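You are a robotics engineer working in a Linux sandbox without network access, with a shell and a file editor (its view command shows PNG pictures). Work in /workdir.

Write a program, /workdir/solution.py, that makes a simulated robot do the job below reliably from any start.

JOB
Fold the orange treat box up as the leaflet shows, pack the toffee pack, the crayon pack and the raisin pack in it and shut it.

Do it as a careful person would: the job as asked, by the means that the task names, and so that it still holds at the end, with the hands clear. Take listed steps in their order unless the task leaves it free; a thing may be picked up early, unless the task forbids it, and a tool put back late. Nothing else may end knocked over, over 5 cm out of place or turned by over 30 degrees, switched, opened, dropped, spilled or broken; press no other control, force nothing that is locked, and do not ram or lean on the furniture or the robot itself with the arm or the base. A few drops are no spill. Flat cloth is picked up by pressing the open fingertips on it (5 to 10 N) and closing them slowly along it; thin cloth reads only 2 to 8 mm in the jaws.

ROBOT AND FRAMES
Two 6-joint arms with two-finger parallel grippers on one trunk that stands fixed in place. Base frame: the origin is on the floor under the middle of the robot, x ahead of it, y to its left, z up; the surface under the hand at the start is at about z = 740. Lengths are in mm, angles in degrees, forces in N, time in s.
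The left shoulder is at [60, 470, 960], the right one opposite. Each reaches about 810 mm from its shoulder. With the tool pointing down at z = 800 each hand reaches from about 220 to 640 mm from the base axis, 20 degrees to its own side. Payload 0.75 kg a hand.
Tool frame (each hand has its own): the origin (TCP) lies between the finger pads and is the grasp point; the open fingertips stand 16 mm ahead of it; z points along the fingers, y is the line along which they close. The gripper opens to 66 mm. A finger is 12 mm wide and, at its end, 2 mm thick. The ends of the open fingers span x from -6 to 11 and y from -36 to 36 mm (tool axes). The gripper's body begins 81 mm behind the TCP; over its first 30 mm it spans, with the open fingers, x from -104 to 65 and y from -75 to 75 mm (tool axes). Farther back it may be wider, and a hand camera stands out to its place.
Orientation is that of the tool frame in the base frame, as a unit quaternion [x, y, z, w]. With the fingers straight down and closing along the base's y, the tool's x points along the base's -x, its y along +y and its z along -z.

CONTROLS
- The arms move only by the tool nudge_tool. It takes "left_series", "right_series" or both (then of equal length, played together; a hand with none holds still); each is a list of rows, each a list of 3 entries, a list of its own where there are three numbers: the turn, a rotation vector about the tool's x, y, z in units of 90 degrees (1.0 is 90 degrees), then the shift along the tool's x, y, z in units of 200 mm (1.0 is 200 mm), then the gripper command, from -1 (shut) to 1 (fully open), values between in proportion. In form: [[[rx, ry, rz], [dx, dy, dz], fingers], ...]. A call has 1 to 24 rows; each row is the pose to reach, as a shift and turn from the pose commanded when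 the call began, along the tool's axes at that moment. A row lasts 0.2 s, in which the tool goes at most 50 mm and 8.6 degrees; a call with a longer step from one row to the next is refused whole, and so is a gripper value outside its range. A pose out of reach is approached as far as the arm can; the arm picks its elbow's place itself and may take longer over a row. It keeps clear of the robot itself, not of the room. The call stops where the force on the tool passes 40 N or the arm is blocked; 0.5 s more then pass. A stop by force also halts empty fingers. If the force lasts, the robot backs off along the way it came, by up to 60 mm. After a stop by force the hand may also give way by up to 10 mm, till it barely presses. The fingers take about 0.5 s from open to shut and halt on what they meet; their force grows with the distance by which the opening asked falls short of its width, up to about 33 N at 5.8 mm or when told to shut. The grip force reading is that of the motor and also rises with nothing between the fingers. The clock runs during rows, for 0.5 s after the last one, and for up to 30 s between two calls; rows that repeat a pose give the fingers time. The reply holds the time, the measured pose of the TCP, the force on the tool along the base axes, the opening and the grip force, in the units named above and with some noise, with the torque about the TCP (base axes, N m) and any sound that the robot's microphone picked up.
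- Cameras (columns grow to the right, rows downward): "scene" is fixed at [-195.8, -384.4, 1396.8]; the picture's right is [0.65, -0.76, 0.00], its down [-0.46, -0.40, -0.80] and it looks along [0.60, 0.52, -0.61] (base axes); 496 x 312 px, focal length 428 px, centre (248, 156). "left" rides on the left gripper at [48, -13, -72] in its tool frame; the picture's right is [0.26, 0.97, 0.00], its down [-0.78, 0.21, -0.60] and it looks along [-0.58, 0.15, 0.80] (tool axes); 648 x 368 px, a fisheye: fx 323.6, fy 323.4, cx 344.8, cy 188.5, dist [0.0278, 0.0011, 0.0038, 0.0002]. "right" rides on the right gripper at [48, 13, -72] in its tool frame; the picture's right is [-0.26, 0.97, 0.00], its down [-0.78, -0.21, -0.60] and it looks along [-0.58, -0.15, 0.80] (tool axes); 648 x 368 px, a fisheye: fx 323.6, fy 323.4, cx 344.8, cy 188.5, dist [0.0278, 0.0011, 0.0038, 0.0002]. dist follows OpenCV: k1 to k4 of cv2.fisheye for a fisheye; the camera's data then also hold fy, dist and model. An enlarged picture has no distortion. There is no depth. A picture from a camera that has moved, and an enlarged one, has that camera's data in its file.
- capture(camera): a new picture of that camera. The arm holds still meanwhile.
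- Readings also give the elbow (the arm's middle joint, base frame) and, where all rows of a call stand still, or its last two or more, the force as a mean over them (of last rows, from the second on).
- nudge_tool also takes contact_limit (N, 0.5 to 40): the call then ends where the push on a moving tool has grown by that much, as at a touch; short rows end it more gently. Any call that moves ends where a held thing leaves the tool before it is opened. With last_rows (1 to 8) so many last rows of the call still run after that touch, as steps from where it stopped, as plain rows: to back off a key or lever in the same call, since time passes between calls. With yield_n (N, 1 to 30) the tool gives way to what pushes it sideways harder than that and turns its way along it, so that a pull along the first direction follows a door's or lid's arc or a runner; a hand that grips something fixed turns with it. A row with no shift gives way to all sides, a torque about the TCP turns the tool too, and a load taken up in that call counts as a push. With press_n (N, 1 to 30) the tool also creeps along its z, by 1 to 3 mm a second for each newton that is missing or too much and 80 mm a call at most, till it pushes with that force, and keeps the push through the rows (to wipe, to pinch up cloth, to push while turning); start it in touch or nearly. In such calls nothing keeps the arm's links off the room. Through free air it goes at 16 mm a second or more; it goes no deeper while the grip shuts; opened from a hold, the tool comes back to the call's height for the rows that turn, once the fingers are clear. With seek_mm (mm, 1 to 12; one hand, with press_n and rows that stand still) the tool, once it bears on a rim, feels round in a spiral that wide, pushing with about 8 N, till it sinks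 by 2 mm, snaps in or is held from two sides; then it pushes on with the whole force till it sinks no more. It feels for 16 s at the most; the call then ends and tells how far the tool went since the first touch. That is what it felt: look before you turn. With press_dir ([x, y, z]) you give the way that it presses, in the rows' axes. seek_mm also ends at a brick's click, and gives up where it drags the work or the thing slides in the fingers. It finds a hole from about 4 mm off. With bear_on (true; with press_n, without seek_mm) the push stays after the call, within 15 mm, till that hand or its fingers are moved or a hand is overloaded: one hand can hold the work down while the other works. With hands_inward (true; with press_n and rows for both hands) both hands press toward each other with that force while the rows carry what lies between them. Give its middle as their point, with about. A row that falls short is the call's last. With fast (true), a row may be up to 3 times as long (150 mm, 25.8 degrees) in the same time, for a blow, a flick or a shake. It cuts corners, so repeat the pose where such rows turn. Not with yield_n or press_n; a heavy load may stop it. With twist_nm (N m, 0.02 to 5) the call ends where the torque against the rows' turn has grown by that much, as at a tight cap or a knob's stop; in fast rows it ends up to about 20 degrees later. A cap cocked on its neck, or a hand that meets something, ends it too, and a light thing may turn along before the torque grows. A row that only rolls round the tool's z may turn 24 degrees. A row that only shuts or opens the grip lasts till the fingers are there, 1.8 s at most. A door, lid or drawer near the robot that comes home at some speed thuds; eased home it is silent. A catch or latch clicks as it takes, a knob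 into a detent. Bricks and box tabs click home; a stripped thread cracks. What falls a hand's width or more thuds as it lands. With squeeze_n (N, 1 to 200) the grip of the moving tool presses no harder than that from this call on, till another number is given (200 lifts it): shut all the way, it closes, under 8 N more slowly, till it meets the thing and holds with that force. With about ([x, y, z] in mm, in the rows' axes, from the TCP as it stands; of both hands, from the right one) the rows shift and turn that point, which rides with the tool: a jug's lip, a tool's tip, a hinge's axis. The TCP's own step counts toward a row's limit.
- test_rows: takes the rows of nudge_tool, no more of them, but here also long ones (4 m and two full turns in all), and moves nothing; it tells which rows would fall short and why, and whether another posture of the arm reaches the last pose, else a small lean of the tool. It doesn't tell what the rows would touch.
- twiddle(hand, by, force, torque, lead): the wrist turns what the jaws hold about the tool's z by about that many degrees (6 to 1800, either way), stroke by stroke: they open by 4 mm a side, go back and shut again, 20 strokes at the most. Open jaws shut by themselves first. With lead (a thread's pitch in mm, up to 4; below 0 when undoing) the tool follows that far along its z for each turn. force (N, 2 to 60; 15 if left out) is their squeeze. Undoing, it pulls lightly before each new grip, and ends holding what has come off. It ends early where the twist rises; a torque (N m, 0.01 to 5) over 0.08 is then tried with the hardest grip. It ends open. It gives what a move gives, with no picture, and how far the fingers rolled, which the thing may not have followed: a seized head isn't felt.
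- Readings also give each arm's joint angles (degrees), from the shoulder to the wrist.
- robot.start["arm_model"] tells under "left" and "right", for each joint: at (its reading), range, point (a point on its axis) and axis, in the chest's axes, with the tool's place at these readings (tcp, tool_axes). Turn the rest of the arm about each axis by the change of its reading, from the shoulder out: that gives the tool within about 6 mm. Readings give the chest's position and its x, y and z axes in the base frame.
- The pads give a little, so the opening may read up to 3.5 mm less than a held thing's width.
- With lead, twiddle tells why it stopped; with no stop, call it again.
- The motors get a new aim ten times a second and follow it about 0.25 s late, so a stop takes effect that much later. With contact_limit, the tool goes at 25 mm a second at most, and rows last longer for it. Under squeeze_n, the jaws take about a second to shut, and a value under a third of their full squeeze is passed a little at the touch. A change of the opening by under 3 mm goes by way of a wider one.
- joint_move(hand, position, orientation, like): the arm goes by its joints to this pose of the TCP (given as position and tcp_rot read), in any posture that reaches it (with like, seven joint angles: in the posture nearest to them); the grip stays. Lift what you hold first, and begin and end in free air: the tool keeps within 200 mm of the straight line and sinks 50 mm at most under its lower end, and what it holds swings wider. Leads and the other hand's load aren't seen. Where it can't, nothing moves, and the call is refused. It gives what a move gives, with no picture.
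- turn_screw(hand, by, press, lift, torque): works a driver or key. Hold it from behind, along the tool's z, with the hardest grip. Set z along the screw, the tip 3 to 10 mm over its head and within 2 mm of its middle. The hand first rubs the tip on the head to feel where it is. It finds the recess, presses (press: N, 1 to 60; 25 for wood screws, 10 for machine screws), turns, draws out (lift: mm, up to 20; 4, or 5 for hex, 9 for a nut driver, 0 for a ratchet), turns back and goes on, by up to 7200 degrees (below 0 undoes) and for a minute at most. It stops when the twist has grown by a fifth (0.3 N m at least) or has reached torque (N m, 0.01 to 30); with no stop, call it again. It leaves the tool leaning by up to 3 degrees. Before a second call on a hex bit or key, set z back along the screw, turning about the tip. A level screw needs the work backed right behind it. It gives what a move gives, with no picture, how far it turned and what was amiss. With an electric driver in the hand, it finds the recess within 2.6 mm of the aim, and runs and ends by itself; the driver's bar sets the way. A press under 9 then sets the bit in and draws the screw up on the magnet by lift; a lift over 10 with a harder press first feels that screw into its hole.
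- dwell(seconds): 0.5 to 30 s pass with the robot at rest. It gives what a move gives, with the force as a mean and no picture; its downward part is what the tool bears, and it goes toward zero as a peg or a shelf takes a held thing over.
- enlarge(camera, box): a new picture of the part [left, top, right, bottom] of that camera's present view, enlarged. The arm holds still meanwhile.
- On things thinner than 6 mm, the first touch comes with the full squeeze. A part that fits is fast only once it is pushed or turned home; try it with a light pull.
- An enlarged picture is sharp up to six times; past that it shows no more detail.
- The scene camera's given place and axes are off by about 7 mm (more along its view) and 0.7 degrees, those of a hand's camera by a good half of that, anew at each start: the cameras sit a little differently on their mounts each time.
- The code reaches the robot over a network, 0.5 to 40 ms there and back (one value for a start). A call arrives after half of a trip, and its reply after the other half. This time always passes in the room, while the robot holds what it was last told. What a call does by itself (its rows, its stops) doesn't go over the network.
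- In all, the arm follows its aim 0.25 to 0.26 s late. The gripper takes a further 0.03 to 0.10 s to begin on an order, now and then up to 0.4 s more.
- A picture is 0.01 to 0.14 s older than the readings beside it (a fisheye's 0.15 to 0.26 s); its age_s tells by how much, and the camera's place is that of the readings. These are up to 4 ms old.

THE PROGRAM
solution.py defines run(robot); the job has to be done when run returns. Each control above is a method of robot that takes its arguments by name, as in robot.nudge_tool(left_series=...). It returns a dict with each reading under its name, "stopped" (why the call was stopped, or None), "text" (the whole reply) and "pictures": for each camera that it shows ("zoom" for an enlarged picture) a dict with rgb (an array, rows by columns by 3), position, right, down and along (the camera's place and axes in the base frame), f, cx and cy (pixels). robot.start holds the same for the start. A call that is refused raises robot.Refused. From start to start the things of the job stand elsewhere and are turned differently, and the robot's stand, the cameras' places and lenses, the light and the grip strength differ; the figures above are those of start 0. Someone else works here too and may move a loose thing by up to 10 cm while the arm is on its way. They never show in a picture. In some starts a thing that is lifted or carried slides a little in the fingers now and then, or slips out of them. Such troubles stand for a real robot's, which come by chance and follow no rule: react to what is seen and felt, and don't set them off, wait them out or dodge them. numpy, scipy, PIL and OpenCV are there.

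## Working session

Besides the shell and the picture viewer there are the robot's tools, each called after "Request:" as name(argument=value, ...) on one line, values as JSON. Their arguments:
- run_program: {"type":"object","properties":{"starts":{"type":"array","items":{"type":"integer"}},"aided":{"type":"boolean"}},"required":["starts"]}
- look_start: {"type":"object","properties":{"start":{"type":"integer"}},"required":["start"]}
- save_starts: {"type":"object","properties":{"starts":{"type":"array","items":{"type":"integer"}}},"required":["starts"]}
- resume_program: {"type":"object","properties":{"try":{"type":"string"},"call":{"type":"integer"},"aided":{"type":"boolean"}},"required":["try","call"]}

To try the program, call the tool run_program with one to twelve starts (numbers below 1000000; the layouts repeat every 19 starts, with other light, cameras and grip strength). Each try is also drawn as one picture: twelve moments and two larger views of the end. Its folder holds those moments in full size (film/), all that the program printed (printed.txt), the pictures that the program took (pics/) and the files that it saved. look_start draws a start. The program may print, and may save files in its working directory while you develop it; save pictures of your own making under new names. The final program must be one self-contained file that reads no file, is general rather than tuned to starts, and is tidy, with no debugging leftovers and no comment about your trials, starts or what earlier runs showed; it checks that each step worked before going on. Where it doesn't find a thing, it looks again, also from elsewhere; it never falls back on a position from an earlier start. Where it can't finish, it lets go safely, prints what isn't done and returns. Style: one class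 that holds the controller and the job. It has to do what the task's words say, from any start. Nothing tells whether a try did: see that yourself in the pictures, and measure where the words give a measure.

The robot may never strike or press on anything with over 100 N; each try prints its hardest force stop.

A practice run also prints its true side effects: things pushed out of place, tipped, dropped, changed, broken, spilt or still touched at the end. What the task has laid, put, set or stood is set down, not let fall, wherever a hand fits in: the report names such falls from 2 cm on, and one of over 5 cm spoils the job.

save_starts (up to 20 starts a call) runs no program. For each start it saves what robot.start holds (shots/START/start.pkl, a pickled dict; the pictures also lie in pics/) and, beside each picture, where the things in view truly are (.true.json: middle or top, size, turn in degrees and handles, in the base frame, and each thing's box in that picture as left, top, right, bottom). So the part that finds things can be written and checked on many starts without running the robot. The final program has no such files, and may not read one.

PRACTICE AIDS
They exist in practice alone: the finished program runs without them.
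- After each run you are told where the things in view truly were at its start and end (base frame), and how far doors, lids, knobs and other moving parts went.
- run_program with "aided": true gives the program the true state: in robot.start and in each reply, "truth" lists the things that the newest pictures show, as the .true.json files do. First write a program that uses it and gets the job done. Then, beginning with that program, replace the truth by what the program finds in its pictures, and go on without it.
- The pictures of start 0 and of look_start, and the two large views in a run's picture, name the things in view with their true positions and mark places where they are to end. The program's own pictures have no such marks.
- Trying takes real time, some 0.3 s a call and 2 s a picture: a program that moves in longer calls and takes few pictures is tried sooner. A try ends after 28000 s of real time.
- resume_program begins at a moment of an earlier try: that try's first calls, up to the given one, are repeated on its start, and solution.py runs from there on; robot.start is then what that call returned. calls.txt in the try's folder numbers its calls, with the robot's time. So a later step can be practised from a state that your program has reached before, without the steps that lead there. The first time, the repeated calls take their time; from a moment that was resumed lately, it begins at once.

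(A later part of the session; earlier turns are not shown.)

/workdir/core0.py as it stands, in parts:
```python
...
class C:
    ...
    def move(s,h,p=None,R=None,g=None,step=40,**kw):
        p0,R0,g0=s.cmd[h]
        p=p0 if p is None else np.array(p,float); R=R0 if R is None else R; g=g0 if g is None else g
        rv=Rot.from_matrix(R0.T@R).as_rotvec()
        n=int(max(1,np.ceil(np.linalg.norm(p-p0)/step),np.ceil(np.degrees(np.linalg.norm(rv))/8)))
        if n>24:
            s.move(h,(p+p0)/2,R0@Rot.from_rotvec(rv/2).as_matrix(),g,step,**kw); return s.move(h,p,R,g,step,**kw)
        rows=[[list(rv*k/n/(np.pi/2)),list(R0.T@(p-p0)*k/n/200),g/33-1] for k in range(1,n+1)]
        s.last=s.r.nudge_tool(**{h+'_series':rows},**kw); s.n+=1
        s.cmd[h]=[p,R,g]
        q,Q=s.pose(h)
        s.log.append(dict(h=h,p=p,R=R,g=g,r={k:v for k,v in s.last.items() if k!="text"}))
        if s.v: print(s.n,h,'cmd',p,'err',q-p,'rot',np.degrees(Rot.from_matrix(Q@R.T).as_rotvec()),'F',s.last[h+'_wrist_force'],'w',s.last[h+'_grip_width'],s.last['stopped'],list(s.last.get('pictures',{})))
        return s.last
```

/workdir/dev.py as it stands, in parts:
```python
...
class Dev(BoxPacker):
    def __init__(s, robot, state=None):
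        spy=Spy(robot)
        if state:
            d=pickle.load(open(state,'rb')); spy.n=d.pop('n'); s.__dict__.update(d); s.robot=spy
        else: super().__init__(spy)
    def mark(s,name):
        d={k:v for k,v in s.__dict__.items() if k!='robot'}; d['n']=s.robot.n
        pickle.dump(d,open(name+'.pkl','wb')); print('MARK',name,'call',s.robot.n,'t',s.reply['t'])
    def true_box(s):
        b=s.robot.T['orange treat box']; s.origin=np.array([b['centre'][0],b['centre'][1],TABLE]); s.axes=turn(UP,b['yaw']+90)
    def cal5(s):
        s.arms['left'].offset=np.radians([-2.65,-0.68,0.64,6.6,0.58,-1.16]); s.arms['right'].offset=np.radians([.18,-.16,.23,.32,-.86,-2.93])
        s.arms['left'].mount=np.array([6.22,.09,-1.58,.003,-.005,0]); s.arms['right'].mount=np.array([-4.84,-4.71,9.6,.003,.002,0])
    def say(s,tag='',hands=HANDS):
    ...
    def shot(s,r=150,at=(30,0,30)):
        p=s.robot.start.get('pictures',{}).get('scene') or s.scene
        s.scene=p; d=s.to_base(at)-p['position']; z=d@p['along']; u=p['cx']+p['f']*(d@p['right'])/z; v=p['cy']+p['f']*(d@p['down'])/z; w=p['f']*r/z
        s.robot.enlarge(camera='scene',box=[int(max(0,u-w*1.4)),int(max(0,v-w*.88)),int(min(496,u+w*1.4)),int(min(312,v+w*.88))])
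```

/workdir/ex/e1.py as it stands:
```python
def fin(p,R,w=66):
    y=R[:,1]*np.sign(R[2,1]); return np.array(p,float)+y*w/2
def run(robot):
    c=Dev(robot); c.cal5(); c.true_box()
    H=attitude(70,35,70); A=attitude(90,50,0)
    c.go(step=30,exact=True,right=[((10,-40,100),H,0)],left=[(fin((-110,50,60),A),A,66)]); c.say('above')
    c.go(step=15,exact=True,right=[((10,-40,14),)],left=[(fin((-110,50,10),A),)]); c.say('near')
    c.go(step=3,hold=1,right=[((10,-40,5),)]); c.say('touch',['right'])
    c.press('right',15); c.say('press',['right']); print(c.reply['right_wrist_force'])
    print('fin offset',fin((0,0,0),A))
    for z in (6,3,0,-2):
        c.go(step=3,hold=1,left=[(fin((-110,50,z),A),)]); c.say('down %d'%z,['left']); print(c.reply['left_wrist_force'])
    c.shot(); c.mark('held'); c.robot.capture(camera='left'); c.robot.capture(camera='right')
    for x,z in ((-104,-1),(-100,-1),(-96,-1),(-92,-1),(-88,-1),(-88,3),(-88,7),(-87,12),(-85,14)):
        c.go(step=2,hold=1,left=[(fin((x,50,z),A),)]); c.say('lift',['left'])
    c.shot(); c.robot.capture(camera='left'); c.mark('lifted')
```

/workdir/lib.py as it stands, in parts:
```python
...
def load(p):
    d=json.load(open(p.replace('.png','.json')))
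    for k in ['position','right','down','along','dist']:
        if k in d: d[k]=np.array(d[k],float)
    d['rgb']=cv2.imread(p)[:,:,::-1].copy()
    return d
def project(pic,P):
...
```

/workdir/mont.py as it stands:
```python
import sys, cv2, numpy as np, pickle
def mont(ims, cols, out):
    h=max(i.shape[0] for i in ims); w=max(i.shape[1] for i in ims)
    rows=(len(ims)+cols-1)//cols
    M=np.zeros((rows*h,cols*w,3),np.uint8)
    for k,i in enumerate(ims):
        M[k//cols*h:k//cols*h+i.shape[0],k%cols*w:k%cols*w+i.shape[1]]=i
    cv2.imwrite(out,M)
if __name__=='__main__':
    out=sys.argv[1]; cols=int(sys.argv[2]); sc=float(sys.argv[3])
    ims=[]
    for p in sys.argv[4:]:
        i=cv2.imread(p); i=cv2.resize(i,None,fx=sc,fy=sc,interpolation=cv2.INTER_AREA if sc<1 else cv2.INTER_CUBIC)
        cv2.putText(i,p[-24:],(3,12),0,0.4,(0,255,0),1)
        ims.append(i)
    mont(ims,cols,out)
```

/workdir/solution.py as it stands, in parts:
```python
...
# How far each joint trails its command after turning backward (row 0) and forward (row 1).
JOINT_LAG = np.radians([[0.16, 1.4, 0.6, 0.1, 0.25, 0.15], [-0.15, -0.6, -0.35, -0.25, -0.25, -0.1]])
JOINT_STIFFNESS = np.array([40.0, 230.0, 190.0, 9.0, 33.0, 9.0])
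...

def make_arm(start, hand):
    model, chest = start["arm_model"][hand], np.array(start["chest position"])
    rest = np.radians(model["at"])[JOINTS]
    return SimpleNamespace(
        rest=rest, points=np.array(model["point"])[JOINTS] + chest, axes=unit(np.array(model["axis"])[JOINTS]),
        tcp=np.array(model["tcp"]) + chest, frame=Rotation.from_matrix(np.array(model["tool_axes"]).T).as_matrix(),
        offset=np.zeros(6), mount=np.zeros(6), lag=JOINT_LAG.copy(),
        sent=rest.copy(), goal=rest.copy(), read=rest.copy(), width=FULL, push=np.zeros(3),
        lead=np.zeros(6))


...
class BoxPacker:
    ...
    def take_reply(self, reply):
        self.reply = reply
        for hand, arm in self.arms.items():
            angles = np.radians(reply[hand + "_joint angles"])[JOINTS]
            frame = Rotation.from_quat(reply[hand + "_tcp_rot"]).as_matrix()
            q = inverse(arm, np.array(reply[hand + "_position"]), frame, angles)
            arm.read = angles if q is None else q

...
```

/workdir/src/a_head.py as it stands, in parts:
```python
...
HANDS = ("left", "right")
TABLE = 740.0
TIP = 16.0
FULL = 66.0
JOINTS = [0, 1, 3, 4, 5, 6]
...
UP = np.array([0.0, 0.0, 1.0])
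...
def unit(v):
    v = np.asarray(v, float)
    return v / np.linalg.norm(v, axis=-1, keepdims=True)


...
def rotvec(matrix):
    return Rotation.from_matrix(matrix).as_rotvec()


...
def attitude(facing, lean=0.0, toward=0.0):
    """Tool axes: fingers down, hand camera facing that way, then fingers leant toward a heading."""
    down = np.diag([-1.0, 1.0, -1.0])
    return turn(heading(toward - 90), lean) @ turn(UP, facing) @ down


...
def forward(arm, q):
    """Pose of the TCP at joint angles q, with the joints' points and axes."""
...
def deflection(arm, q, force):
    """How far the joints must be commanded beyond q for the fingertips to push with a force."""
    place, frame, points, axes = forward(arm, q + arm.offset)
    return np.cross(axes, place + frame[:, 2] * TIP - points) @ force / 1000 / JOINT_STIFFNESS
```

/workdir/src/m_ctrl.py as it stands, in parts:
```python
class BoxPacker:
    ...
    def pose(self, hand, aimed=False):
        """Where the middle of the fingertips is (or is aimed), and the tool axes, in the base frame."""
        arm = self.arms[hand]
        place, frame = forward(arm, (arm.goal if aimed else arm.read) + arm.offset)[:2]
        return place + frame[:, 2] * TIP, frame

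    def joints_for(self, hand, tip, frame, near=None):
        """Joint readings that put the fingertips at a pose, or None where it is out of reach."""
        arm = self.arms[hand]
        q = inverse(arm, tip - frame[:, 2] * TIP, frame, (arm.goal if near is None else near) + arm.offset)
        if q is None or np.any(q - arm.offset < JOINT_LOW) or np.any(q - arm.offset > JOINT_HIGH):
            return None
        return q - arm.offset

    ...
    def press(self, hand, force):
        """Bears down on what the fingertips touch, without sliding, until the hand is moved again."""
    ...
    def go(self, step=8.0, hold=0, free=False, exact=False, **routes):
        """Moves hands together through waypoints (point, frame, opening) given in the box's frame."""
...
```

```bash
cd /workdir; cat > mock.py <<'E'
import sys,pickle,json,runpy,os,copy,numpy as np
from scipy.spatial.transform import Rotation as Rot
class Mock:
    class Refused(Exception): pass
    def __init__(s,G,n,state=None):
        s.G=G; s.start=pickle.load(open(f'/workdir/shots/{n}/start.pkl','rb')); T={}
        for c in ['scene','left','right']:
            for t in json.load(open(f'/workdir/shots/{n}/pics/000_{c}.true.json'))['things']: T[t['name']]=t
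        s.start['truth']=list(T.values()); s.t=0; s.calls=0; s.pics=0
        s.arms={h:G['make_arm'](s.start,h) for h in('left','right')}; s.q={h:a.rest.copy() for h,a in s.arms.items()}; s.c=copy.deepcopy(s.q); s.w={h:66 for h in s.q}
        s.qlog=[]
    def sync(s,dev):
        for h,a in dev.arms.items(): s.q[h]=a.read.copy(); s.c[h]=a.sent.copy()
    def nudge_tool(s,**kw):
        G=s.G
        for h in s.q:
            rows=kw.get(h+'_series')
            if rows is None: continue
            assert 1<=len(rows)<=24
            a=s.arms[h]; p0,r0=G['forward'](a,s.c[h])[:2]
            for r,d,g in rows:
                assert -1<=g<=1
                s.c[h]=G['inverse'](a,p0+r0@np.array(d)*200,r0@G['rot'](np.array(r)*np.pi/2),s.c[h]); s.w[h]=(g+1)*33
                s.q[h]=np.clip(s.q[h],s.c[h]+G['JOINT_LAG'][1],s.c[h]+G['JOINT_LAG'][0])
                s.qlog.append((h,s.q[h].copy()))
            n=len(rows)
        s.t+=n*.2+.5; s.calls+=1
        return s.reply()
    def reply(s):
        o=dict(stopped=None,text='t: 0',t=round(s.t,1),truth=s.start['truth'])
        for h,q in s.q.items():
            p,r=s.G['forward'](s.arms[h],q)[:2]
            o[h+'_position']=p; o[h+'_tcp_rot']=Rot.from_matrix(r).as_quat(); o[h+'_joint angles']=np.insert(np.degrees(q),2,0); o[h+'_wrist_force']=[0,0,0]; o[h+'_grip_width']=s.w[h]; o[h+'_gripper_force']=0
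        return o
    def dwell(s,seconds): s.t+=seconds; return s.reply()
    def capture(s,camera): s.pics+=1; return dict(text='taken',stopped=None,pictures={camera:s.start['pictures'][camera]})
    def enlarge(s,camera,box): s.pics+=1; return dict(text='taken',stopped=None,pictures={'zoom':s.start['pictures'][camera]})
if __name__=='__main__':
    os.makedirs('/tmp/m',exist_ok=True); os.chdir('/tmp/m')
    G=runpy.run_path('/workdir/solution.py')
    m=Mock(G,int(sys.argv[1]) if len(sys.argv)>1 else 5)
    G['run'](m)
    print('mock ok t=%.0f calls=%d pics=%d'%(m.t,m.calls,m.pics))
    for h in m.q:
        Q=np.degrees([q for k,q in m.qlog if k==h])
        if len(Q): print(h,Q.min(0).round(),Q.max(0).round())
E
python3 - <<'E'
s=open('/workdir/dev.py').read()
s=s.replace("s.robot=spy\n","s.robot=spy\n            if hasattr(robot,'sync'): robot.sync(s)\n")
s=s.replace("d['n']=s.robot.n","d['n']=s.robot.n; d.setdefault('scene',s.robot.start.get('pictures',{}).get('scene'))")
s=s.replace("p=s.robot.start.get('pictures',{}).get('scene') or s.scene","p=getattr(s,'scene',None) or s.robot.start['pictures']['scene']")
open('/workdir/dev.py','w').write(s)
E
sed -i 's/A=attitude(90,50,0)/A=attitude(-90,50,0)/' ex/e1.py; ./b ex/e1.py; python3 mock.py | tail -4
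```

```text
MARK lifted call 22 t 22.7
mock ok t=23 calls=17 pics=5
left [ 49.  23.  67. -88.  48.  32.] [ 79.  36. 120.  -4.  84.  57.]
right [ 52.  13.  76.  -1.  23. -43.] [54. 53. 84. 31. 84. 46.]
```

Request:
run_program(starts=[5], aided=true)

```text
start 5: the program crashed; ended at 4 s after 1 calls; force stops 0; side effects: none; picture: runs/009_start5/film.png
truly, at the start (base frame, mm): orange treat box middle [399.0, 89.0, 741.0], turned -88.0 degrees; toffee pack middle [337.0, -168.0, 749.0], turned -99.0 degrees; orange treat box inside top [403.0, 89.0, 743.0], turned -88.0 degrees; crayon pack middle [540.0, -110.0, 748.0], turned -93.0 degrees; raisin pack middle [519.0, -186.0, 749.0], turned -90.0 degrees; orange treat box back wall middle [475.0, 91.0, 741.0], turned to -0.0 degrees (shut 90.0, open 0.0); orange treat box front wall middle [323.0, 86.0, 741.0], turned to 0.0 degrees (shut 90.0, open 0.0); orange treat box left outer wall middle [395.0, 197.0, 741.0], turned to -0.0 degrees (shut 90.0, open 0.0); orange treat box left back ear middle [470.0, 193.0, 741.0], turned to 0.0 degrees (shut 90.0, open 0.0); orange treat box left front ear middle [321.0, 188.0, 741.0], turned to -0.0 degrees (shut 90.0, open 0.0); orange treat box left wall top middle [394.0, 224.0, 741.0], turned to -0.0 degrees (shut 90.0, open 0.0); orange treat box right outer wall middle [403.0, -19.0, 741.0], turned to -0.0 degrees (shut 90.0, open 0.0); orange treat box left inner wall middle [393.0, 251.0, 741.0], turned to 0.0 degrees (shut 90.0, open 0.0); orange treat box right back ear middle [477.0, -11.0, 741.0], turned to 0.0 degrees (shut 90.0, open 0.0); orange treat box right front ear middle [328.0, -16.0, 741.0], turned to -0.0 degrees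 (shut 90.0, open 0.0); orange treat box lid middle [549.0, 94.0, 741.0], turned to -0.0 degrees (shut 90.0, open 0.0)
truly, at the end (base frame, mm): orange treat box middle [399.0, 89.0, 741.0], turned -88.0 degrees; toffee pack middle [337.0, -168.0, 749.0], turned -99.0 degrees; orange treat box inside top [403.0, 89.0, 743.0], turned -88.0 degrees; crayon pack middle [540.0, -110.0, 748.0], turned -93.0 degrees; raisin pack middle [519.0, -186.0, 749.0], turned -90.0 degrees; orange treat box front wall middle [323.0, 86.0, 741.0], turned to 0.0 degrees (shut 90.0, open 0.0); orange treat box left front ear middle [321.0, 188.0, 741.0], turned to -0.0 degrees (shut 90.0, open 0.0); orange treat box right outer wall middle [403.0, -19.0, 741.0], turned to -0.0 degrees (shut 90.0, open 0.0); orange treat box back wall middle [475.0, 91.0, 741.0], turned to -0.0 degrees (shut 90.0, open 0.0); orange treat box right back ear middle [477.0, -11.0, 741.0], turned to 0.0 degrees (shut 90.0, open 0.0); orange treat box right wall top middle [404.0, -47.0, 741.0], turned to -0.0 degrees (shut 90.0, open 0.0); orange treat box right front ear middle [328.0, -16.0, 741.0], turned to -0.0 degrees (shut 90.0, open 0.0); orange treat box left outer wall middle [395.0, 197.0, 741.0], turned to -0.0 degrees (shut 90.0, open 0.0); orange treat box right inner wall middle [405.0, -74.0, 741.0], turned to 0.0 degrees (shut 90.0, open 0.0); orange treat box left wall top middle [394.0, 224.0, 741.0], turned to -0.0 degrees (shut 90.0, open 0.0); orange treat box left inner wall middle [393.0, 251.0, 741.0], turned to 0.0 degrees (shut 90.0, open 0.0)
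truly, parts that move: orange treat box back wall turns from 90 (shut) to 0 (open) degrees: -0 at the start, -0 to -0 on the way, -0 at the end; orange treat box front wall turns from 90 (shut) to 0 (open) degrees: 0 at the start, 0 to 0 on the way, 0 at the end; orange treat box left outer wall turns from 90 (shut) to 0 (open) degrees: -0 at the start, -0 to -0 on the way, -0 at the end; orange treat box left back ear turns from 90 (shut) to 0 (open) degrees: 0 at the start, 0 to 0 on the way, 0 at the end; orange treat box left front ear turns from 90 (shut) to 0 (open) degrees: -0 at the start, -0 to -0 on the way, -0 at the end; orange treat box left wall top turns from 90 (shut) to 0 (open) degrees: -0 at the start, -0 to -0 on the way, -0 at the end; orange treat box right outer wall turns from 90 (shut) to 0 (open) degrees: -0 at the start, -0 to -0 on the way, -0 at the end; orange treat box left inner wall turns from 90 (shut) to 0 (open) degrees: 0 at the start, 0 to 0 on the way, 0 at the end
   ! 1 left hand out of reach, approached as far as the arm can: row 15 (row 15: the arm would meet the robot's body; short by 4.0 mm and 2.0 degrees)
Traceback (most recent call last):
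  File "solution.py", line 298, in run
    c.go(step=30,exact=True,right=[((10,-40,100),H,0)],left=[(fin((-110,50,60),A),A,66)]); c.say('above')
    ~~~~^^^^^^^^^^^^^^^^^^^^^^^^^^^^^^^^^^^^^^^^^^^^^^^^^^^^^^^^^^^^^^^^^^^^^^^^^^^^^^^^^
  File "solution.py", line 243, in go
    self.follow(paths, hold=max(hold, int(exact)), free=free or exact)
    ~~~~~~~~~~~^^^^^^^^^^^^^^^^^^^^^^^^^^^^^^^^^^^^^^^^^^^^^^^^^^^^^^^
  File "solution.py", line 184, in follow
    self.send(tracks)
    ~~~~~~~~~^^^^^^^^
  File "solution.py", line 165, in send
    raise GiveUp("a move was cut short: %s" % (self.reply["stopped"] or "out of reach"))
<run_path>.GiveUp: a move was cut short: out of reach
```

```bash
cd /workdir; cat > ex/e2.py <<'E'
def run(robot):
    c=Dev(robot); c.cal5()
    cam=robot.start['pictures']['scene']; print(cam['position'])
    c.go(step=30,right=[((300,-250,1050),attitude(0))])
    tip=np.array([430,200,900.]); out=[]
    for k,w in ((0,66),(1,66),(1,0)):
        v=unit(tip+[0,0,60]-cam['position']); z=unit(-UP+v*(v@UP)); best=None
        for sg in (1,-1):
            if k==0: y=sg*v; x=np.cross(y,z)
            else: x=sg*v; y=np.cross(z,x)
            R=np.c_[x,y,z]; q=c.joints_for('left',tip,R)
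            if q is not None and (best is None or abs(q[5])<best[0]): best=(abs(q[5]),R)
        c.go(step=30,hold=3,left=[(tip,best[1],w)])
        p,R=c.pose('left'); d=p-R[:,2]*100-cam['position']; zz=d@cam['along']; u=cam['cx']+cam['f']*(d@cam['right'])/zz; vv=cam['cy']+cam['f']*(d@cam['down'])/zz; r=cam['f']*150/zz
        a=c.robot.enlarge(camera='scene',box=[int(u-1.5*r),int(vv-r),int(u+1.5*r),int(vv+r)])['pictures']['zoom']
        d=p-R[:,2]*45-cam['position']; zz=d@cam['along']; u=cam['cx']+cam['f']*(d@cam['right'])/zz; vv=cam['cy']+cam['f']*(d@cam['down'])/zz; r=cam['f']*75/zz
        b=c.robot.enlarge(camera='scene',box=[int(u-1.5*r),int(vv-r),int(u+1.5*r),int(vv+r)])['pictures']['zoom']
        out.append((k,w,p,R,a,b,c.robot.capture(camera='left')['pictures']['left']))
    pickle.dump(out,open('o.pkl','wb'))
    if not hasattr(robot,'sync'):
        r=robot.test_rows(right_series=[[[0,0,0],[-.03*k,.1*k,.02*k],1] for k in range(1,25)]); print(r['text'][:900], r.keys())
E
./b ex/e2.py; python3 mock.py | tail -3
```

```text
mock ok t=9 calls=4 pics=9
left [ 47.  33.  43. -32.  91. -38.] [ 49.  54.  61.  -5. 118.  52.]
right [42. -6. 84. -0. 90. 45.] [49.  7. 96. -0. 91. 50.]
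```

Request:
run_program(starts=[5])

```text
start 5: the program ran to its end; ended at 9 s after 13 calls; force stops 0; side effects: none; picture: runs/010_start5/film.png
truly, at the start (base frame, mm): orange treat box middle [399.0, 89.0, 741.0], turned -88.0 degrees; toffee pack middle [337.0, -168.0, 749.0], turned -99.0 degrees; orange treat box inside top [403.0, 89.0, 743.0], turned -88.0 degrees; crayon pack middle [540.0, -110.0, 748.0], turned -93.0 degrees; raisin pack middle [519.0, -186.0, 749.0], turned -90.0 degrees; orange treat box back wall middle [475.0, 91.0, 741.0], turned to -0.0 degrees (shut 90.0, open 0.0); orange treat box front wall middle [323.0, 86.0, 741.0], turned to 0.0 degrees (shut 90.0, open 0.0); orange treat box left outer wall middle [395.0, 197.0, 741.0], turned to -0.0 degrees (shut 90.0, open 0.0); orange treat box left back ear middle [470.0, 193.0, 741.0], turned to 0.0 degrees (shut 90.0, open 0.0); orange treat box left front ear middle [321.0, 188.0, 741.0], turned to -0.0 degrees (shut 90.0, open 0.0); orange treat box left wall top middle [394.0, 224.0, 741.0], turned to -0.0 degrees (shut 90.0, open 0.0); orange treat box right outer wall middle [403.0, -19.0, 741.0], turned to -0.0 degrees (shut 90.0, open 0.0); orange treat box left inner wall middle [393.0, 251.0, 741.0], turned to 0.0 degrees (shut 90.0, open 0.0); orange treat box right back ear middle [477.0, -11.0, 741.0], turned to 0.0 degrees (shut 90.0, open 0.0); orange treat box right front ear middle [328.0, -16.0, 741.0], turned to -0.0 degrees (shut 90.0, open 0.0); orange treat box lid middle [549.0, 94.0, 741.0], turned to -0.0 degrees (shut 90.0, open 0.0)
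truly, at the end (base frame, mm): orange treat box middle [399.0, 89.0, 741.0], turned -88.0 degrees; toffee pack middle [337.0, -168.0, 749.0], turned -99.0 degrees; orange treat box inside top [403.0, 89.0, 743.0], turned -88.0 degrees; crayon pack middle [540.0, -110.0, 748.0], turned -93.0 degrees; raisin pack middle [519.0, -186.0, 749.0], turned -90.0 degrees; orange treat box left back ear middle [470.0, 193.0, 741.0], turned to 0.0 degrees (shut 90.0, open 0.0); orange treat box left outer wall middle [395.0, 197.0, 741.0], turned to -0.0 degrees (shut 90.0, open 0.0); orange treat box left wall top middle [394.0, 224.0, 741.0], turned to -0.0 degrees (shut 90.0, open 0.0); orange treat box left inner wall middle [393.0, 251.0, 741.0], turned to 0.0 degrees (shut 90.0, open 0.0); orange treat box back wall middle [475.0, 91.0, 741.0], turned to -0.0 degrees (shut 90.0, open 0.0); orange treat box left front ear middle [321.0, 188.0, 741.0], turned to -0.0 degrees (shut 90.0, open 0.0); orange treat box left lid wing middle [547.0, 184.0, 741.0], turned to 0.0 degrees (shut 90.0, open 0.0); orange treat box lid middle [549.0, 94.0, 741.0], turned to -0.0 degrees (shut 90.0, open 0.0); orange treat box front wall middle [323.0, 86.0, 741.0], turned to 0.0 degrees (shut 90.0, open 0.0); handle tip middle [359.0, 342.0, 746.0], turned 0.0 degrees; tipped twine middle [470.0, 366.0, 742.0]
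truly, parts that move: orange treat box back wall turns from 90 (shut) to 0 (open) degrees: -0 at the start, -0 to -0 on the way, -0 at the end; orange treat box front wall turns from 90 (shut) to 0 (open) degrees: 0 at the start, 0 to 0 on the way, 0 at the end; orange treat box left outer wall turns from 90 (shut) to 0 (open) degrees: -0 at the start, -0 to -0 on the way, -0 at the end; orange treat box left back ear turns from 90 (shut) to 0 (open) degrees: 0 at the start, 0 to 0 on the way, 0 at the end; orange treat box left front ear turns from 90 (shut) to 0 (open) degrees: -0 at the start, -0 to -0 on the way, -0 at the end; orange treat box left wall top turns from 90 (shut) to 0 (open) degrees: -0 at the start, -0 to -0 on the way, -0 at the end; orange treat box right outer wall turns from 90 (shut) to 0 (open) degrees: -0 at the start, -0 to -0 on the way, -0 at the end; orange treat box left inner wall turns from 90 (shut) to 0 (open) degrees: 0 at the start, 0 to 0 on the way, 0 at the end
[ 307.1  924.6 1654.9]
```

```bash
cd /workdir; rm -f v/a.png; cat > t2.py <<'E'
from lib import *
from mont import mont
import pickle,subprocess
d=subprocess.getoutput('./last')
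O=pickle.load(open(d+'/o.pkl','rb')); ims=[]
for k,w,p,R,a,b,_ in O:
    res=.45; A,Z=np.meshgrid(np.arange(-130,130,res),np.arange(-230,40,res))
    P=p+A[...,None]*R[:,k]+(Z[...,None]-16)*R[:,2]
    M=None
    for pic in (a,b):
        uv=project(pic,P).astype(np.float32)-.5; im=cv2.remap(pic['rgb'],uv[...,0],uv[...,1],cv2.INTER_CUBIC); h,ww=pic['rgb'].shape[:2]
        ok=(uv[...,0]>1)&(uv[...,0]<ww-2)&(uv[...,1]>1)&(uv[...,1]<h-2)
        if M is None: M=im
        M[ok]=im[ok]
    M=(255*(M[:,:,::-1]/255.)**.6).astype(np.uint8).copy()
    for x in range(-120,130,20):
        for z in range(-220,40,20): cv2.circle(M,(int((x+130)/res),int((z+230)/res)),1,(0,255,0) if x and z else (0,0,255),-1)
    ims.append(M)
mont(ims,3,'v/a.png')
E
python3 t2.py
```

```text
(no output)
```

View /workdir/v/a.png

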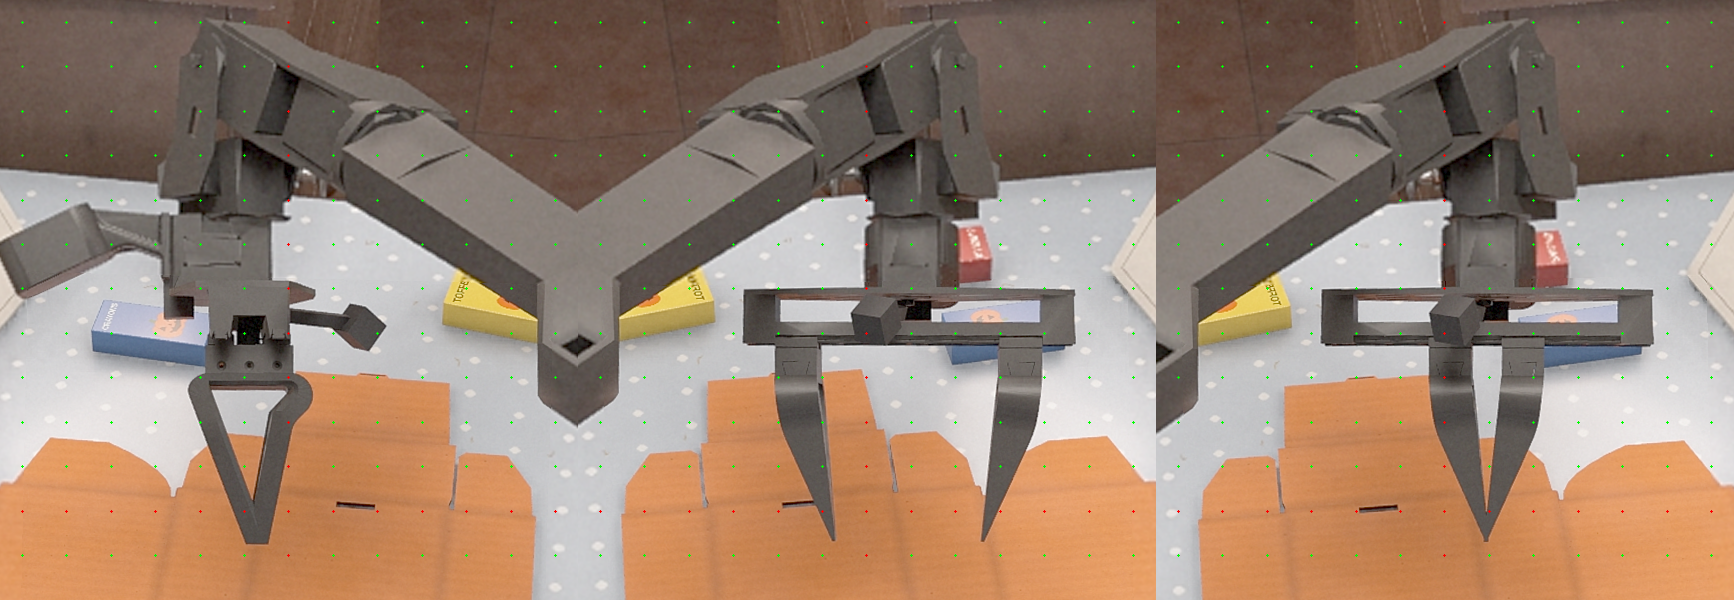

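```bash
cd /workdir
python3 - <<'E'
s=open('src/a_head.py').read()
s=s.replace("TIP = 16.0\n","TIP = np.array([3.5, 0.0, 16.0])\n")
s=s.replace("place + frame[:, 2] * TIP","place + frame @ TIP")
s=s.replace("UP = np","""# The hand behind its fingers, as (lowest corner, highest corner) in tool axes.
HAND_BLOCKS = np.array([
    [[-20, -75, -100], [22, 75, -73]], [[-40, -25, -135], [12, 25, -98]], [[-113, -22, -138], [-38, 22, -92]],
    [[20, -24, -92], [63, 24, -68]], [[-42, -42, -225], [42, 42, -135]]], float)
UP = np""",1)
s+='''

def hand_blocks(width):
    """The hand with its fingers at an opening, as blocks in tool axes."""
    slices = [(-5, 11, 0, 7, 4, 16), (-11, 14, 1, 13, -12, 4), (-18, 18, 2, 19, -28, -12), (-27, 28, 4, 27, -73, -28)]
    fingers = [[[x0, min(ys), z0], [x1, max(ys), z1]] for x0, x1, y0, y1, z0, z1 in slices for side in (-1, 1)
               for ys in [(side * (width / 2 + y0), side * (width / 2 + y1))]]
    return np.r_[HAND_BLOCKS, fingers]


def block_points(blocks, spacing=14.0):
    """Points along the edges of blocks."""
    points = []
    for low, high in blocks:
        grid = np.stack(np.meshgrid(*(np.linspace(a, b, 2 + int((b - a) / spacing)) for a, b in zip(low, high))), -1)
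        points.append(grid[((grid == low) | (grid == high)).sum(-1) >= 2])
    return np.concatenate(points)


def gap_to_blocks(points, blocks):
    beyond = np.maximum(blocks[:, 0] - points[:, None], points[:, None] - blocks[:, 1])
    return (np.linalg.norm(beyond.clip(0), axis=-1) + beyond.max(-1).clip(None, 0)).min()


def arm_gap(arms, angles, widths):
    """The least distance between the two hands and forearms."""
    shapes = []
    for hand in HANDS:
        place, frame, joints, _ = forward(arms[hand], angles[hand])
        blocks = hand_blocks(widths[hand])
        forearm = joints[4] + np.linspace(0, 1, 12)[:, None] * (joints[2] - joints[4])
        shapes.append((place, frame, blocks, block_points(blocks) @ frame.T + place, forearm))
    return min(min(gap_to_blocks((other[3] - place) @ frame, blocks),
                   gap_to_blocks((other[4] - place) @ frame, blocks) - 35)
               for (place, frame, blocks, _, _), other in zip(shapes, shapes[::-1]))
'''
open('src/a_head.py','w').write(s)
s=open('src/m_ctrl.py').read()
s=s.replace("place + frame[:, 2] * TIP","place + frame @ TIP").replace("tip - frame[:, 2] * TIP","tip - frame @ TIP")
open('src/m_ctrl.py','w').write(s)
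s=open('dev.py').read()
s=s.replace("hasattr(robot,'sync')","type(robot).__name__=='Mock'")
open('dev.py','w').write(s)
s=open('mock.py').read()
a=s.index("        for h in s.q:\n            rows"); b=s.index("        s.t+=n")
s=s[:a]+'''        H=[h for h in s.q if kw.get(h+'_series') is not None]; base={h:G['forward'](s.arms[h],s.c[h])[:2] for h in H}
        n=len(kw[H[0]+'_series']); assert 1<=n<=24; gaps=[]
        for k in range(n):
            for h in H:
                r,d,g=kw[h+'_series'][k]; a=s.arms[h]; p0,r0=base[h]
                assert -1<=g<=1
                s.c[h]=G['inverse'](a,p0+r0@np.array(d)*200,r0@G['rot'](np.array(r)*np.pi/2),s.c[h]); s.w[h]=(g+1)*33
                s.q[h]=np.clip(s.q[h],s.c[h]+G['JOINT_LAG'][1],s.c[h]+G['JOINT_LAG'][0])
                s.qlog.append((h,s.q[h].copy()))
            gaps.append(G['arm_gap'](s.arms,s.c,s.w))
        if min(gaps)<GAP: print('   GAP call',s.calls+1,np.round(gaps).astype(int))
'''+s[b:]
s=s.replace("class Mock:","GAP=float(os.environ.get('GAP',20))\nclass Mock:")
open('mock.py','w').write(s)
E
./b ex/e1.py; GAP=60 python3 mock.py | grep GAP
```

```text
   GAP call 1 [92 74 56 37 19  7  3  1  2 14 39 42 41 45 56 56]
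   GAP call 2 [54 49 49 49 47 47 47]
   GAP call 3 [46 46 47 47 47]
   GAP call 4 [55 69]
   GAP call 14 [56 56 56]
   GAP call 15 [55 55 55 55]
   GAP call 16 [54 54 52 52]
   GAP call 17 [51 46 46]
```

```bash
cd /workdir; cat >> dev.py <<'E'
    def probe(s,h,tip,frame,n=24):
        a=s.arms[h]; p0,r0=forward(a,a.sent)[:2]; p=np.array(tip,float)-frame@TIP
        if type(s.robot.r).__name__=='Mock': return
        rows=[[(rotvec(r0.T@frame)*k/n/(np.pi/2)).tolist(),(r0.T@(p-p0)*k/n/200).tolist(),1] for k in range(1,n+1)]
        print('probe from',p0+r0@TIP,'to',tip,s.robot.r.test_rows(**{h+'_series':rows})['text'][:170].replace('\n',' ')); s.robot.n+=1
def fin(p,R,w=66):
    y=R[:,1]*np.sign(R[2,1]); return np.array(p,float)+y*w/2
E
cat > ex/e1.py <<'E'
def run(robot):
    c=Dev(robot); c.cal5(); c.true_box()
    H=attitude(70,35,70); A=attitude(-90,30,0)
    c.go(step=30,left=[((-130,60,60),attitude(0),66)],right=[((-50,-300,300),)])
    p=c.pose('left')[0]; c.probe('left',p-[120,0,0],attitude(0))
    c.go(step=30,left=[((-130,60,160),attitude(0),66),((-280,60,160),)])
    p=c.pose('left')[0]; c.probe('left',p-[0,0,120],attitude(0))
    c.go(step=30,left=[((-130,60,160),),(fin((-110,50,60),A),A,66)])
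    c.go(step=30,exact=True,right=[((10,-40,100),H,0)]); c.say('above')
    c.go(step=15,exact=True,right=[((10,-40,14),)],left=[(fin((-110,50,10),A),)]); c.say('near')
    c.go(step=3,hold=1,right=[((10,-40,3),)]); c.say('touch',['right'])
    c.press('right',15); c.say('press',['right']); print(c.reply['right_wrist_force'])
    print('fin offset',fin((0,0,0),A))
    for z in (6,3,0,-2):
        c.go(step=3,hold=1,left=[(fin((-110,50,z),A),)]); c.say('down %d'%z,['left']); print(c.reply['left_wrist_force'])
    c.shot(); c.mark('held'); c.robot.capture(camera='left'); c.robot.capture(camera='right')
    for x,z in ((-104,-1),(-100,-1),(-96,-1),(-92,-1),(-88,-1),(-88,3),(-88,7),(-87,12),(-85,14)):
        c.go(step=2,hold=1,left=[(fin((x,50,z),A),)]); c.say('lift',['left'])
    c.shot(); c.robot.capture(camera='left'); c.mark('lifted')
E
./b ex/e1.py; python3 mock.py | grep -E "GAP|mock|Error|GiveUp"
```

```text
mock ok t=31 calls=20 pics=5
```

Request:
run_program(starts=[5], aided=true)

```text
start 5: the program ran to its end; ended at 38 s after 33 calls; force stops 0; side effects: treat box is still touched; picture: runs/011_start5/film.png
truly, at the start (base frame, mm): orange treat box middle [399.0, 89.0, 741.0], turned -88.0 degrees; toffee pack middle [337.0, -168.0, 749.0], turned -99.0 degrees; orange treat box inside top [403.0, 89.0, 743.0], turned -88.0 degrees; crayon pack middle [540.0, -110.0, 748.0], turned -93.0 degrees; raisin pack middle [519.0, -186.0, 749.0], turned -90.0 degrees; orange treat box back wall middle [475.0, 91.0, 741.0], turned to -0.0 degrees (shut 90.0, open 0.0); orange treat box front wall middle [323.0, 86.0, 741.0], turned to 0.0 degrees (shut 90.0, open 0.0); orange treat box left outer wall middle [395.0, 197.0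, 741.0], turned to -0.0 degrees (shut 90.0, open 0.0); orange treat box left back ear middle [470.0, 193.0, 741.0], turned to 0.0 degrees (shut 90.0, open 0.0); orange treat box left front ear middle [321.0, 188.0, 741.0], turned to -0.0 degrees (shut 90.0, open 0.0); orange treat box left wall top middle [394.0, 224.0, 741.0], turned to -0.0 degrees (shut 90.0, open 0.0); orange treat box right outer wall middle [403.0, -19.0, 741.0], turned to -0.0 degrees (shut 90.0, open 0.0); orange treat box left inner wall middle [393.0, 251.0, 741.0], turned to 0.0 degrees (shut 90.0, open 0.0); orange treat box right back ear middle [477.0, -11.0, 741.0], turned to 0.0 degrees (shut 90.0, open 0.0); orange treat box right front ear middle [328.0, -16.0, 741.0], turned to -0.0 degrees (shut 90.0, open 0.0); orange treat box lid middle [549.0, 94.0, 741.0], turned to -0.0 degrees (shut 90.0, open 0.0)
truly, at the end (base frame, mm): orange treat box middle [404.0, 83.0, 741.0], turned -93.0 degrees; toffee pack middle [337.0, -168.0, 749.0], turned -99.0 degrees; orange treat box inside top [408.0, 83.0, 743.0], turned -93.0 degrees; crayon pack middle [540.0, -110.0, 748.0], turned -93.0 degrees; raisin pack middle [519.0, -186.0, 749.0], turned -90.0 degrees; orange treat box front wall middle [328.0, 87.0, 742.0], turned to 0.3 degrees (shut 90.0, open 0.0); orange treat box right outer wall middle [399.0, -24.0, 742.0], turned to 0.6 degrees (shut 90.0, open 0.0); orange treat box left front ear middle [334.0, 189.0, 742.0], turned to 0.0 degrees (shut 90.0, open 0.0); orange treat box back wall middle [480.0, 80.0, 742.0], turned to 0.2 degrees (shut 90.0, open 0.0); orange treat box right back ear middle [474.0, -22.0, 742.0], turned to 0.1 degrees (shut 90.0, open 0.0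); orange treat box right wall top middle [398.0, -52.0, 742.0], turned to -0.0 degrees (shut 90.0, open 0.0); orange treat box right front ear middle [325.0, -15.0, 742.0], turned to 0.0 degrees (shut 90.0, open 0.0); orange treat box left outer wall middle [409.0, 191.0, 742.0], turned to 0.6 degrees (shut 90.0, open 0.0); orange treat box right inner wall middle [396.0, -79.0, 742.0], turned to -0.0 degrees (shut 90.0, open 0.0); orange treat box left wall top middle [410.0, 219.0, 742.0], turned to -0.0 degrees (shut 90.0, open 0.0); orange treat box left inner wall middle [411.0, 246.0, 742.0], turned to -0.0 degrees (shut 90.0, open 0.0)
truly, parts that move: orange treat box back wall turns from 90 (shut) to 0 (open) degrees: -0 at the start, -0 to 0.3 on the way, 0.2 at the end; orange treat box front wall turns from 90 (shut) to 0 (open) degrees: 0 at the start, 0 to 1 on the way, 0.3 at the end; orange treat box left outer wall turns from 90 (shut) to 0 (open) degrees: -0 at the start, -0 to 0.6 on the way, 0.6 at the end; orange treat box left back ear turns from 90 (shut) to 0 (open) degrees: 0 at the start, 0 to 0 on the way, 0 at the end; orange treat box left front ear turns from 90 (shut) to 0 (open) degrees: -0 at the start, -0 to -0 on the way, 0 at the end; orange treat box left wall top turns from 90 (shut) to 0 (open) degrees: -0 at the start, -0 to -0 on the way, -0 at the end; orange treat box right outer wall turns from 90 (shut) to 0 (open) degrees: -0 at the start, -0 to 1.1 on the way, 0.6 at the end; orange treat box left inner wall turns from 90 (shut) to 0 (open) degrees: 0 at the start, 0 to 0 on the way, -0 at the end
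probe from [267.9 142.1 793. ] to [148.  145.  801.8] left hand would fall short: row 17, 18, 19, 20, 21, 22, 23, 24 (row 17: the arm would meet the robot's body; short by 4.0 mm and 0.0 degrees; no clear posture reaches the
probe from [122.4 133.5 906.3] to [119.7 140.2 782. ] left hand would fall short: row 15, 16, 17, 18, 19, 20, 21, 22, 23, 24 (row 15: the arm would meet the robot's body; short by 4.0 mm and 0.0 degrees; no clear posture rea
9 above L[-80.9  51.2  77.2] e[0.5 1.2 0.7] R[  9.7 -40.1  98.5] e[-0.3 -0.1 -1.5] box[0. 0. 1.] 0 t0 
13 near L[-81.9  51.2  26.6] e[-0.4  1.2  0.1] R[  9.6 -40.1  13.1] e[-0.4 -0.1 -0.9] box[0. 0. 1.] 0 t0 
14 touch R[ 13.1 -39.2   6.1] e[3.1 0.8 3.1] box[0. 0. 1.] 0 t0 
15 press R[ 11.2 -42.5   5.7] e[-1.9 -3.3 -0.4] box[-1. -3.  1.] 0 t0 ro=1
[5.1, 8.5, 22.3]
fin offset [28.6  0.  16.5]
16 down 6 L[-80.6  49.7  23.8] e[ 0.8 -0.3  1.3] box[-1. -3.  1.] 0 t0 ro=1
[-2.2, 4.6, 1.9]
17 down 3 L[-80.4  49.6  20.6] e[ 1.  -0.4  1.1] box[-1. -3.  1.] 0 t0 ro=1
[-1.3, 2.7, 0.7]
18 down 0 L[-80.9  49.5  18.7] e[ 0.5 -0.5  2.2] box[-1. -3.  1.] 0 t0 ro=1
[-4.8, 1.0, 8.2]
19 down -2 L[-80.8  49.3  18.7] e[ 0.6 -0.7  4.2] box[-1. -3.  1.] 0 t0 ro=1
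[-7.5, 5.5, 15.1]
MARK held call 20 t 26.4
23 lift L[-79.2  47.7  18.6] e[-3.8 -2.3  3.1] box[-1. -3.  1.] 0 t0 ro=1
24 lift L[-76.6  46.   18.3] e[-5.1 -4.   2.8] box[-1. -4.  1.] 0 t0 ro=1
25 lift L[-72.6  44.3  18.2] e[-5.2 -5.7  2.7] box[-0. -4.  1.] -1 t0 ro=1
26 lift L[-69.9  43.2  18.3] e[-6.5 -6.8  2.8] box[ 1. -5.  1.] -2 t0 ro=1
27 lift L[-66.5  43.7  18.4] e[-7.1 -6.3  2.9] box[ 3. -5.  1.] -4 t0 lo=1 ro=1
28 lift L[-64.5  46.8  19.2] e[-5.1 -3.2 -0.3] box[ 5. -5.  1.] -4 t0 F=1 lo=1 ro=1
29 lift L[-57.9  48.5  25.6] e[ 1.6 -1.5  2.1] box[ 5. -6.  1.] -5 t0 lo=1 ro=1
30 lift L[-56.9  49.8  30.4] e[ 1.6 -0.2  1.9] box[ 5. -6.  1.] -5 t0 lo=1 ro=1
31 lift L[-55.7  49.4  32. ] e[ 0.7 -0.6  1.5] box[ 5. -6.  1.] -5 t0 lo=1 ro=1
MARK lifted call 33 t 37.6
```

```bash
cd /workdir
cat > ex/e1.py <<'E'
def run(robot):
    c=Dev(robot); c.cal5(); c.true_box()
    H=attitude(70,35,70); A=attitude(0,50,-90); X=-70
    c.go(step=30,exact=True,right=[((-10,-20,100),H,66)],left=[(fin((X,138,60),A),A,66)]); c.say('above')
    c.go(step=15,exact=True,right=[((-10,-20,12),)],left=[(fin((X,138,8),A),)]); c.say('near')
    c.go(step=3,hold=1,right=[((-10,-20,3),)]); c.say('touch',['right'])
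    c.press('right',15); c.say('press',['right']); print(c.reply['right_wrist_force'])
    print('fin offset',fin((0,0,0),A))
    for z in (4,2,0,-2):
        c.go(step=3,hold=1,left=[(fin((X,138,z),A),)]); c.say('down %d'%z,['left']); print(c.reply['left_wrist_force'])
    c.mark('held'); c.robot.capture(camera='left'); c.robot.capture(camera='right')
    for y,z in ((130,-1),(125,-1),(120,-1),(115,-1),(110,-1),(110,3),(110,7),(110,12),(108,16)):
        c.go(step=2,hold=1,left=[(fin((X,y,z),A),)]); c.say('lift',['left'])
        if (y,z)==(115,-1): c.robot.capture(camera='left')
    c.shot(); c.robot.capture(camera='left'); c.mark('lifted')
E
./b ex/e1.py; python3 mock.py | grep -E "GAP|mock|Error|GiveUp"
```

```text
mock ok t=23 calls=17 pics=5
```

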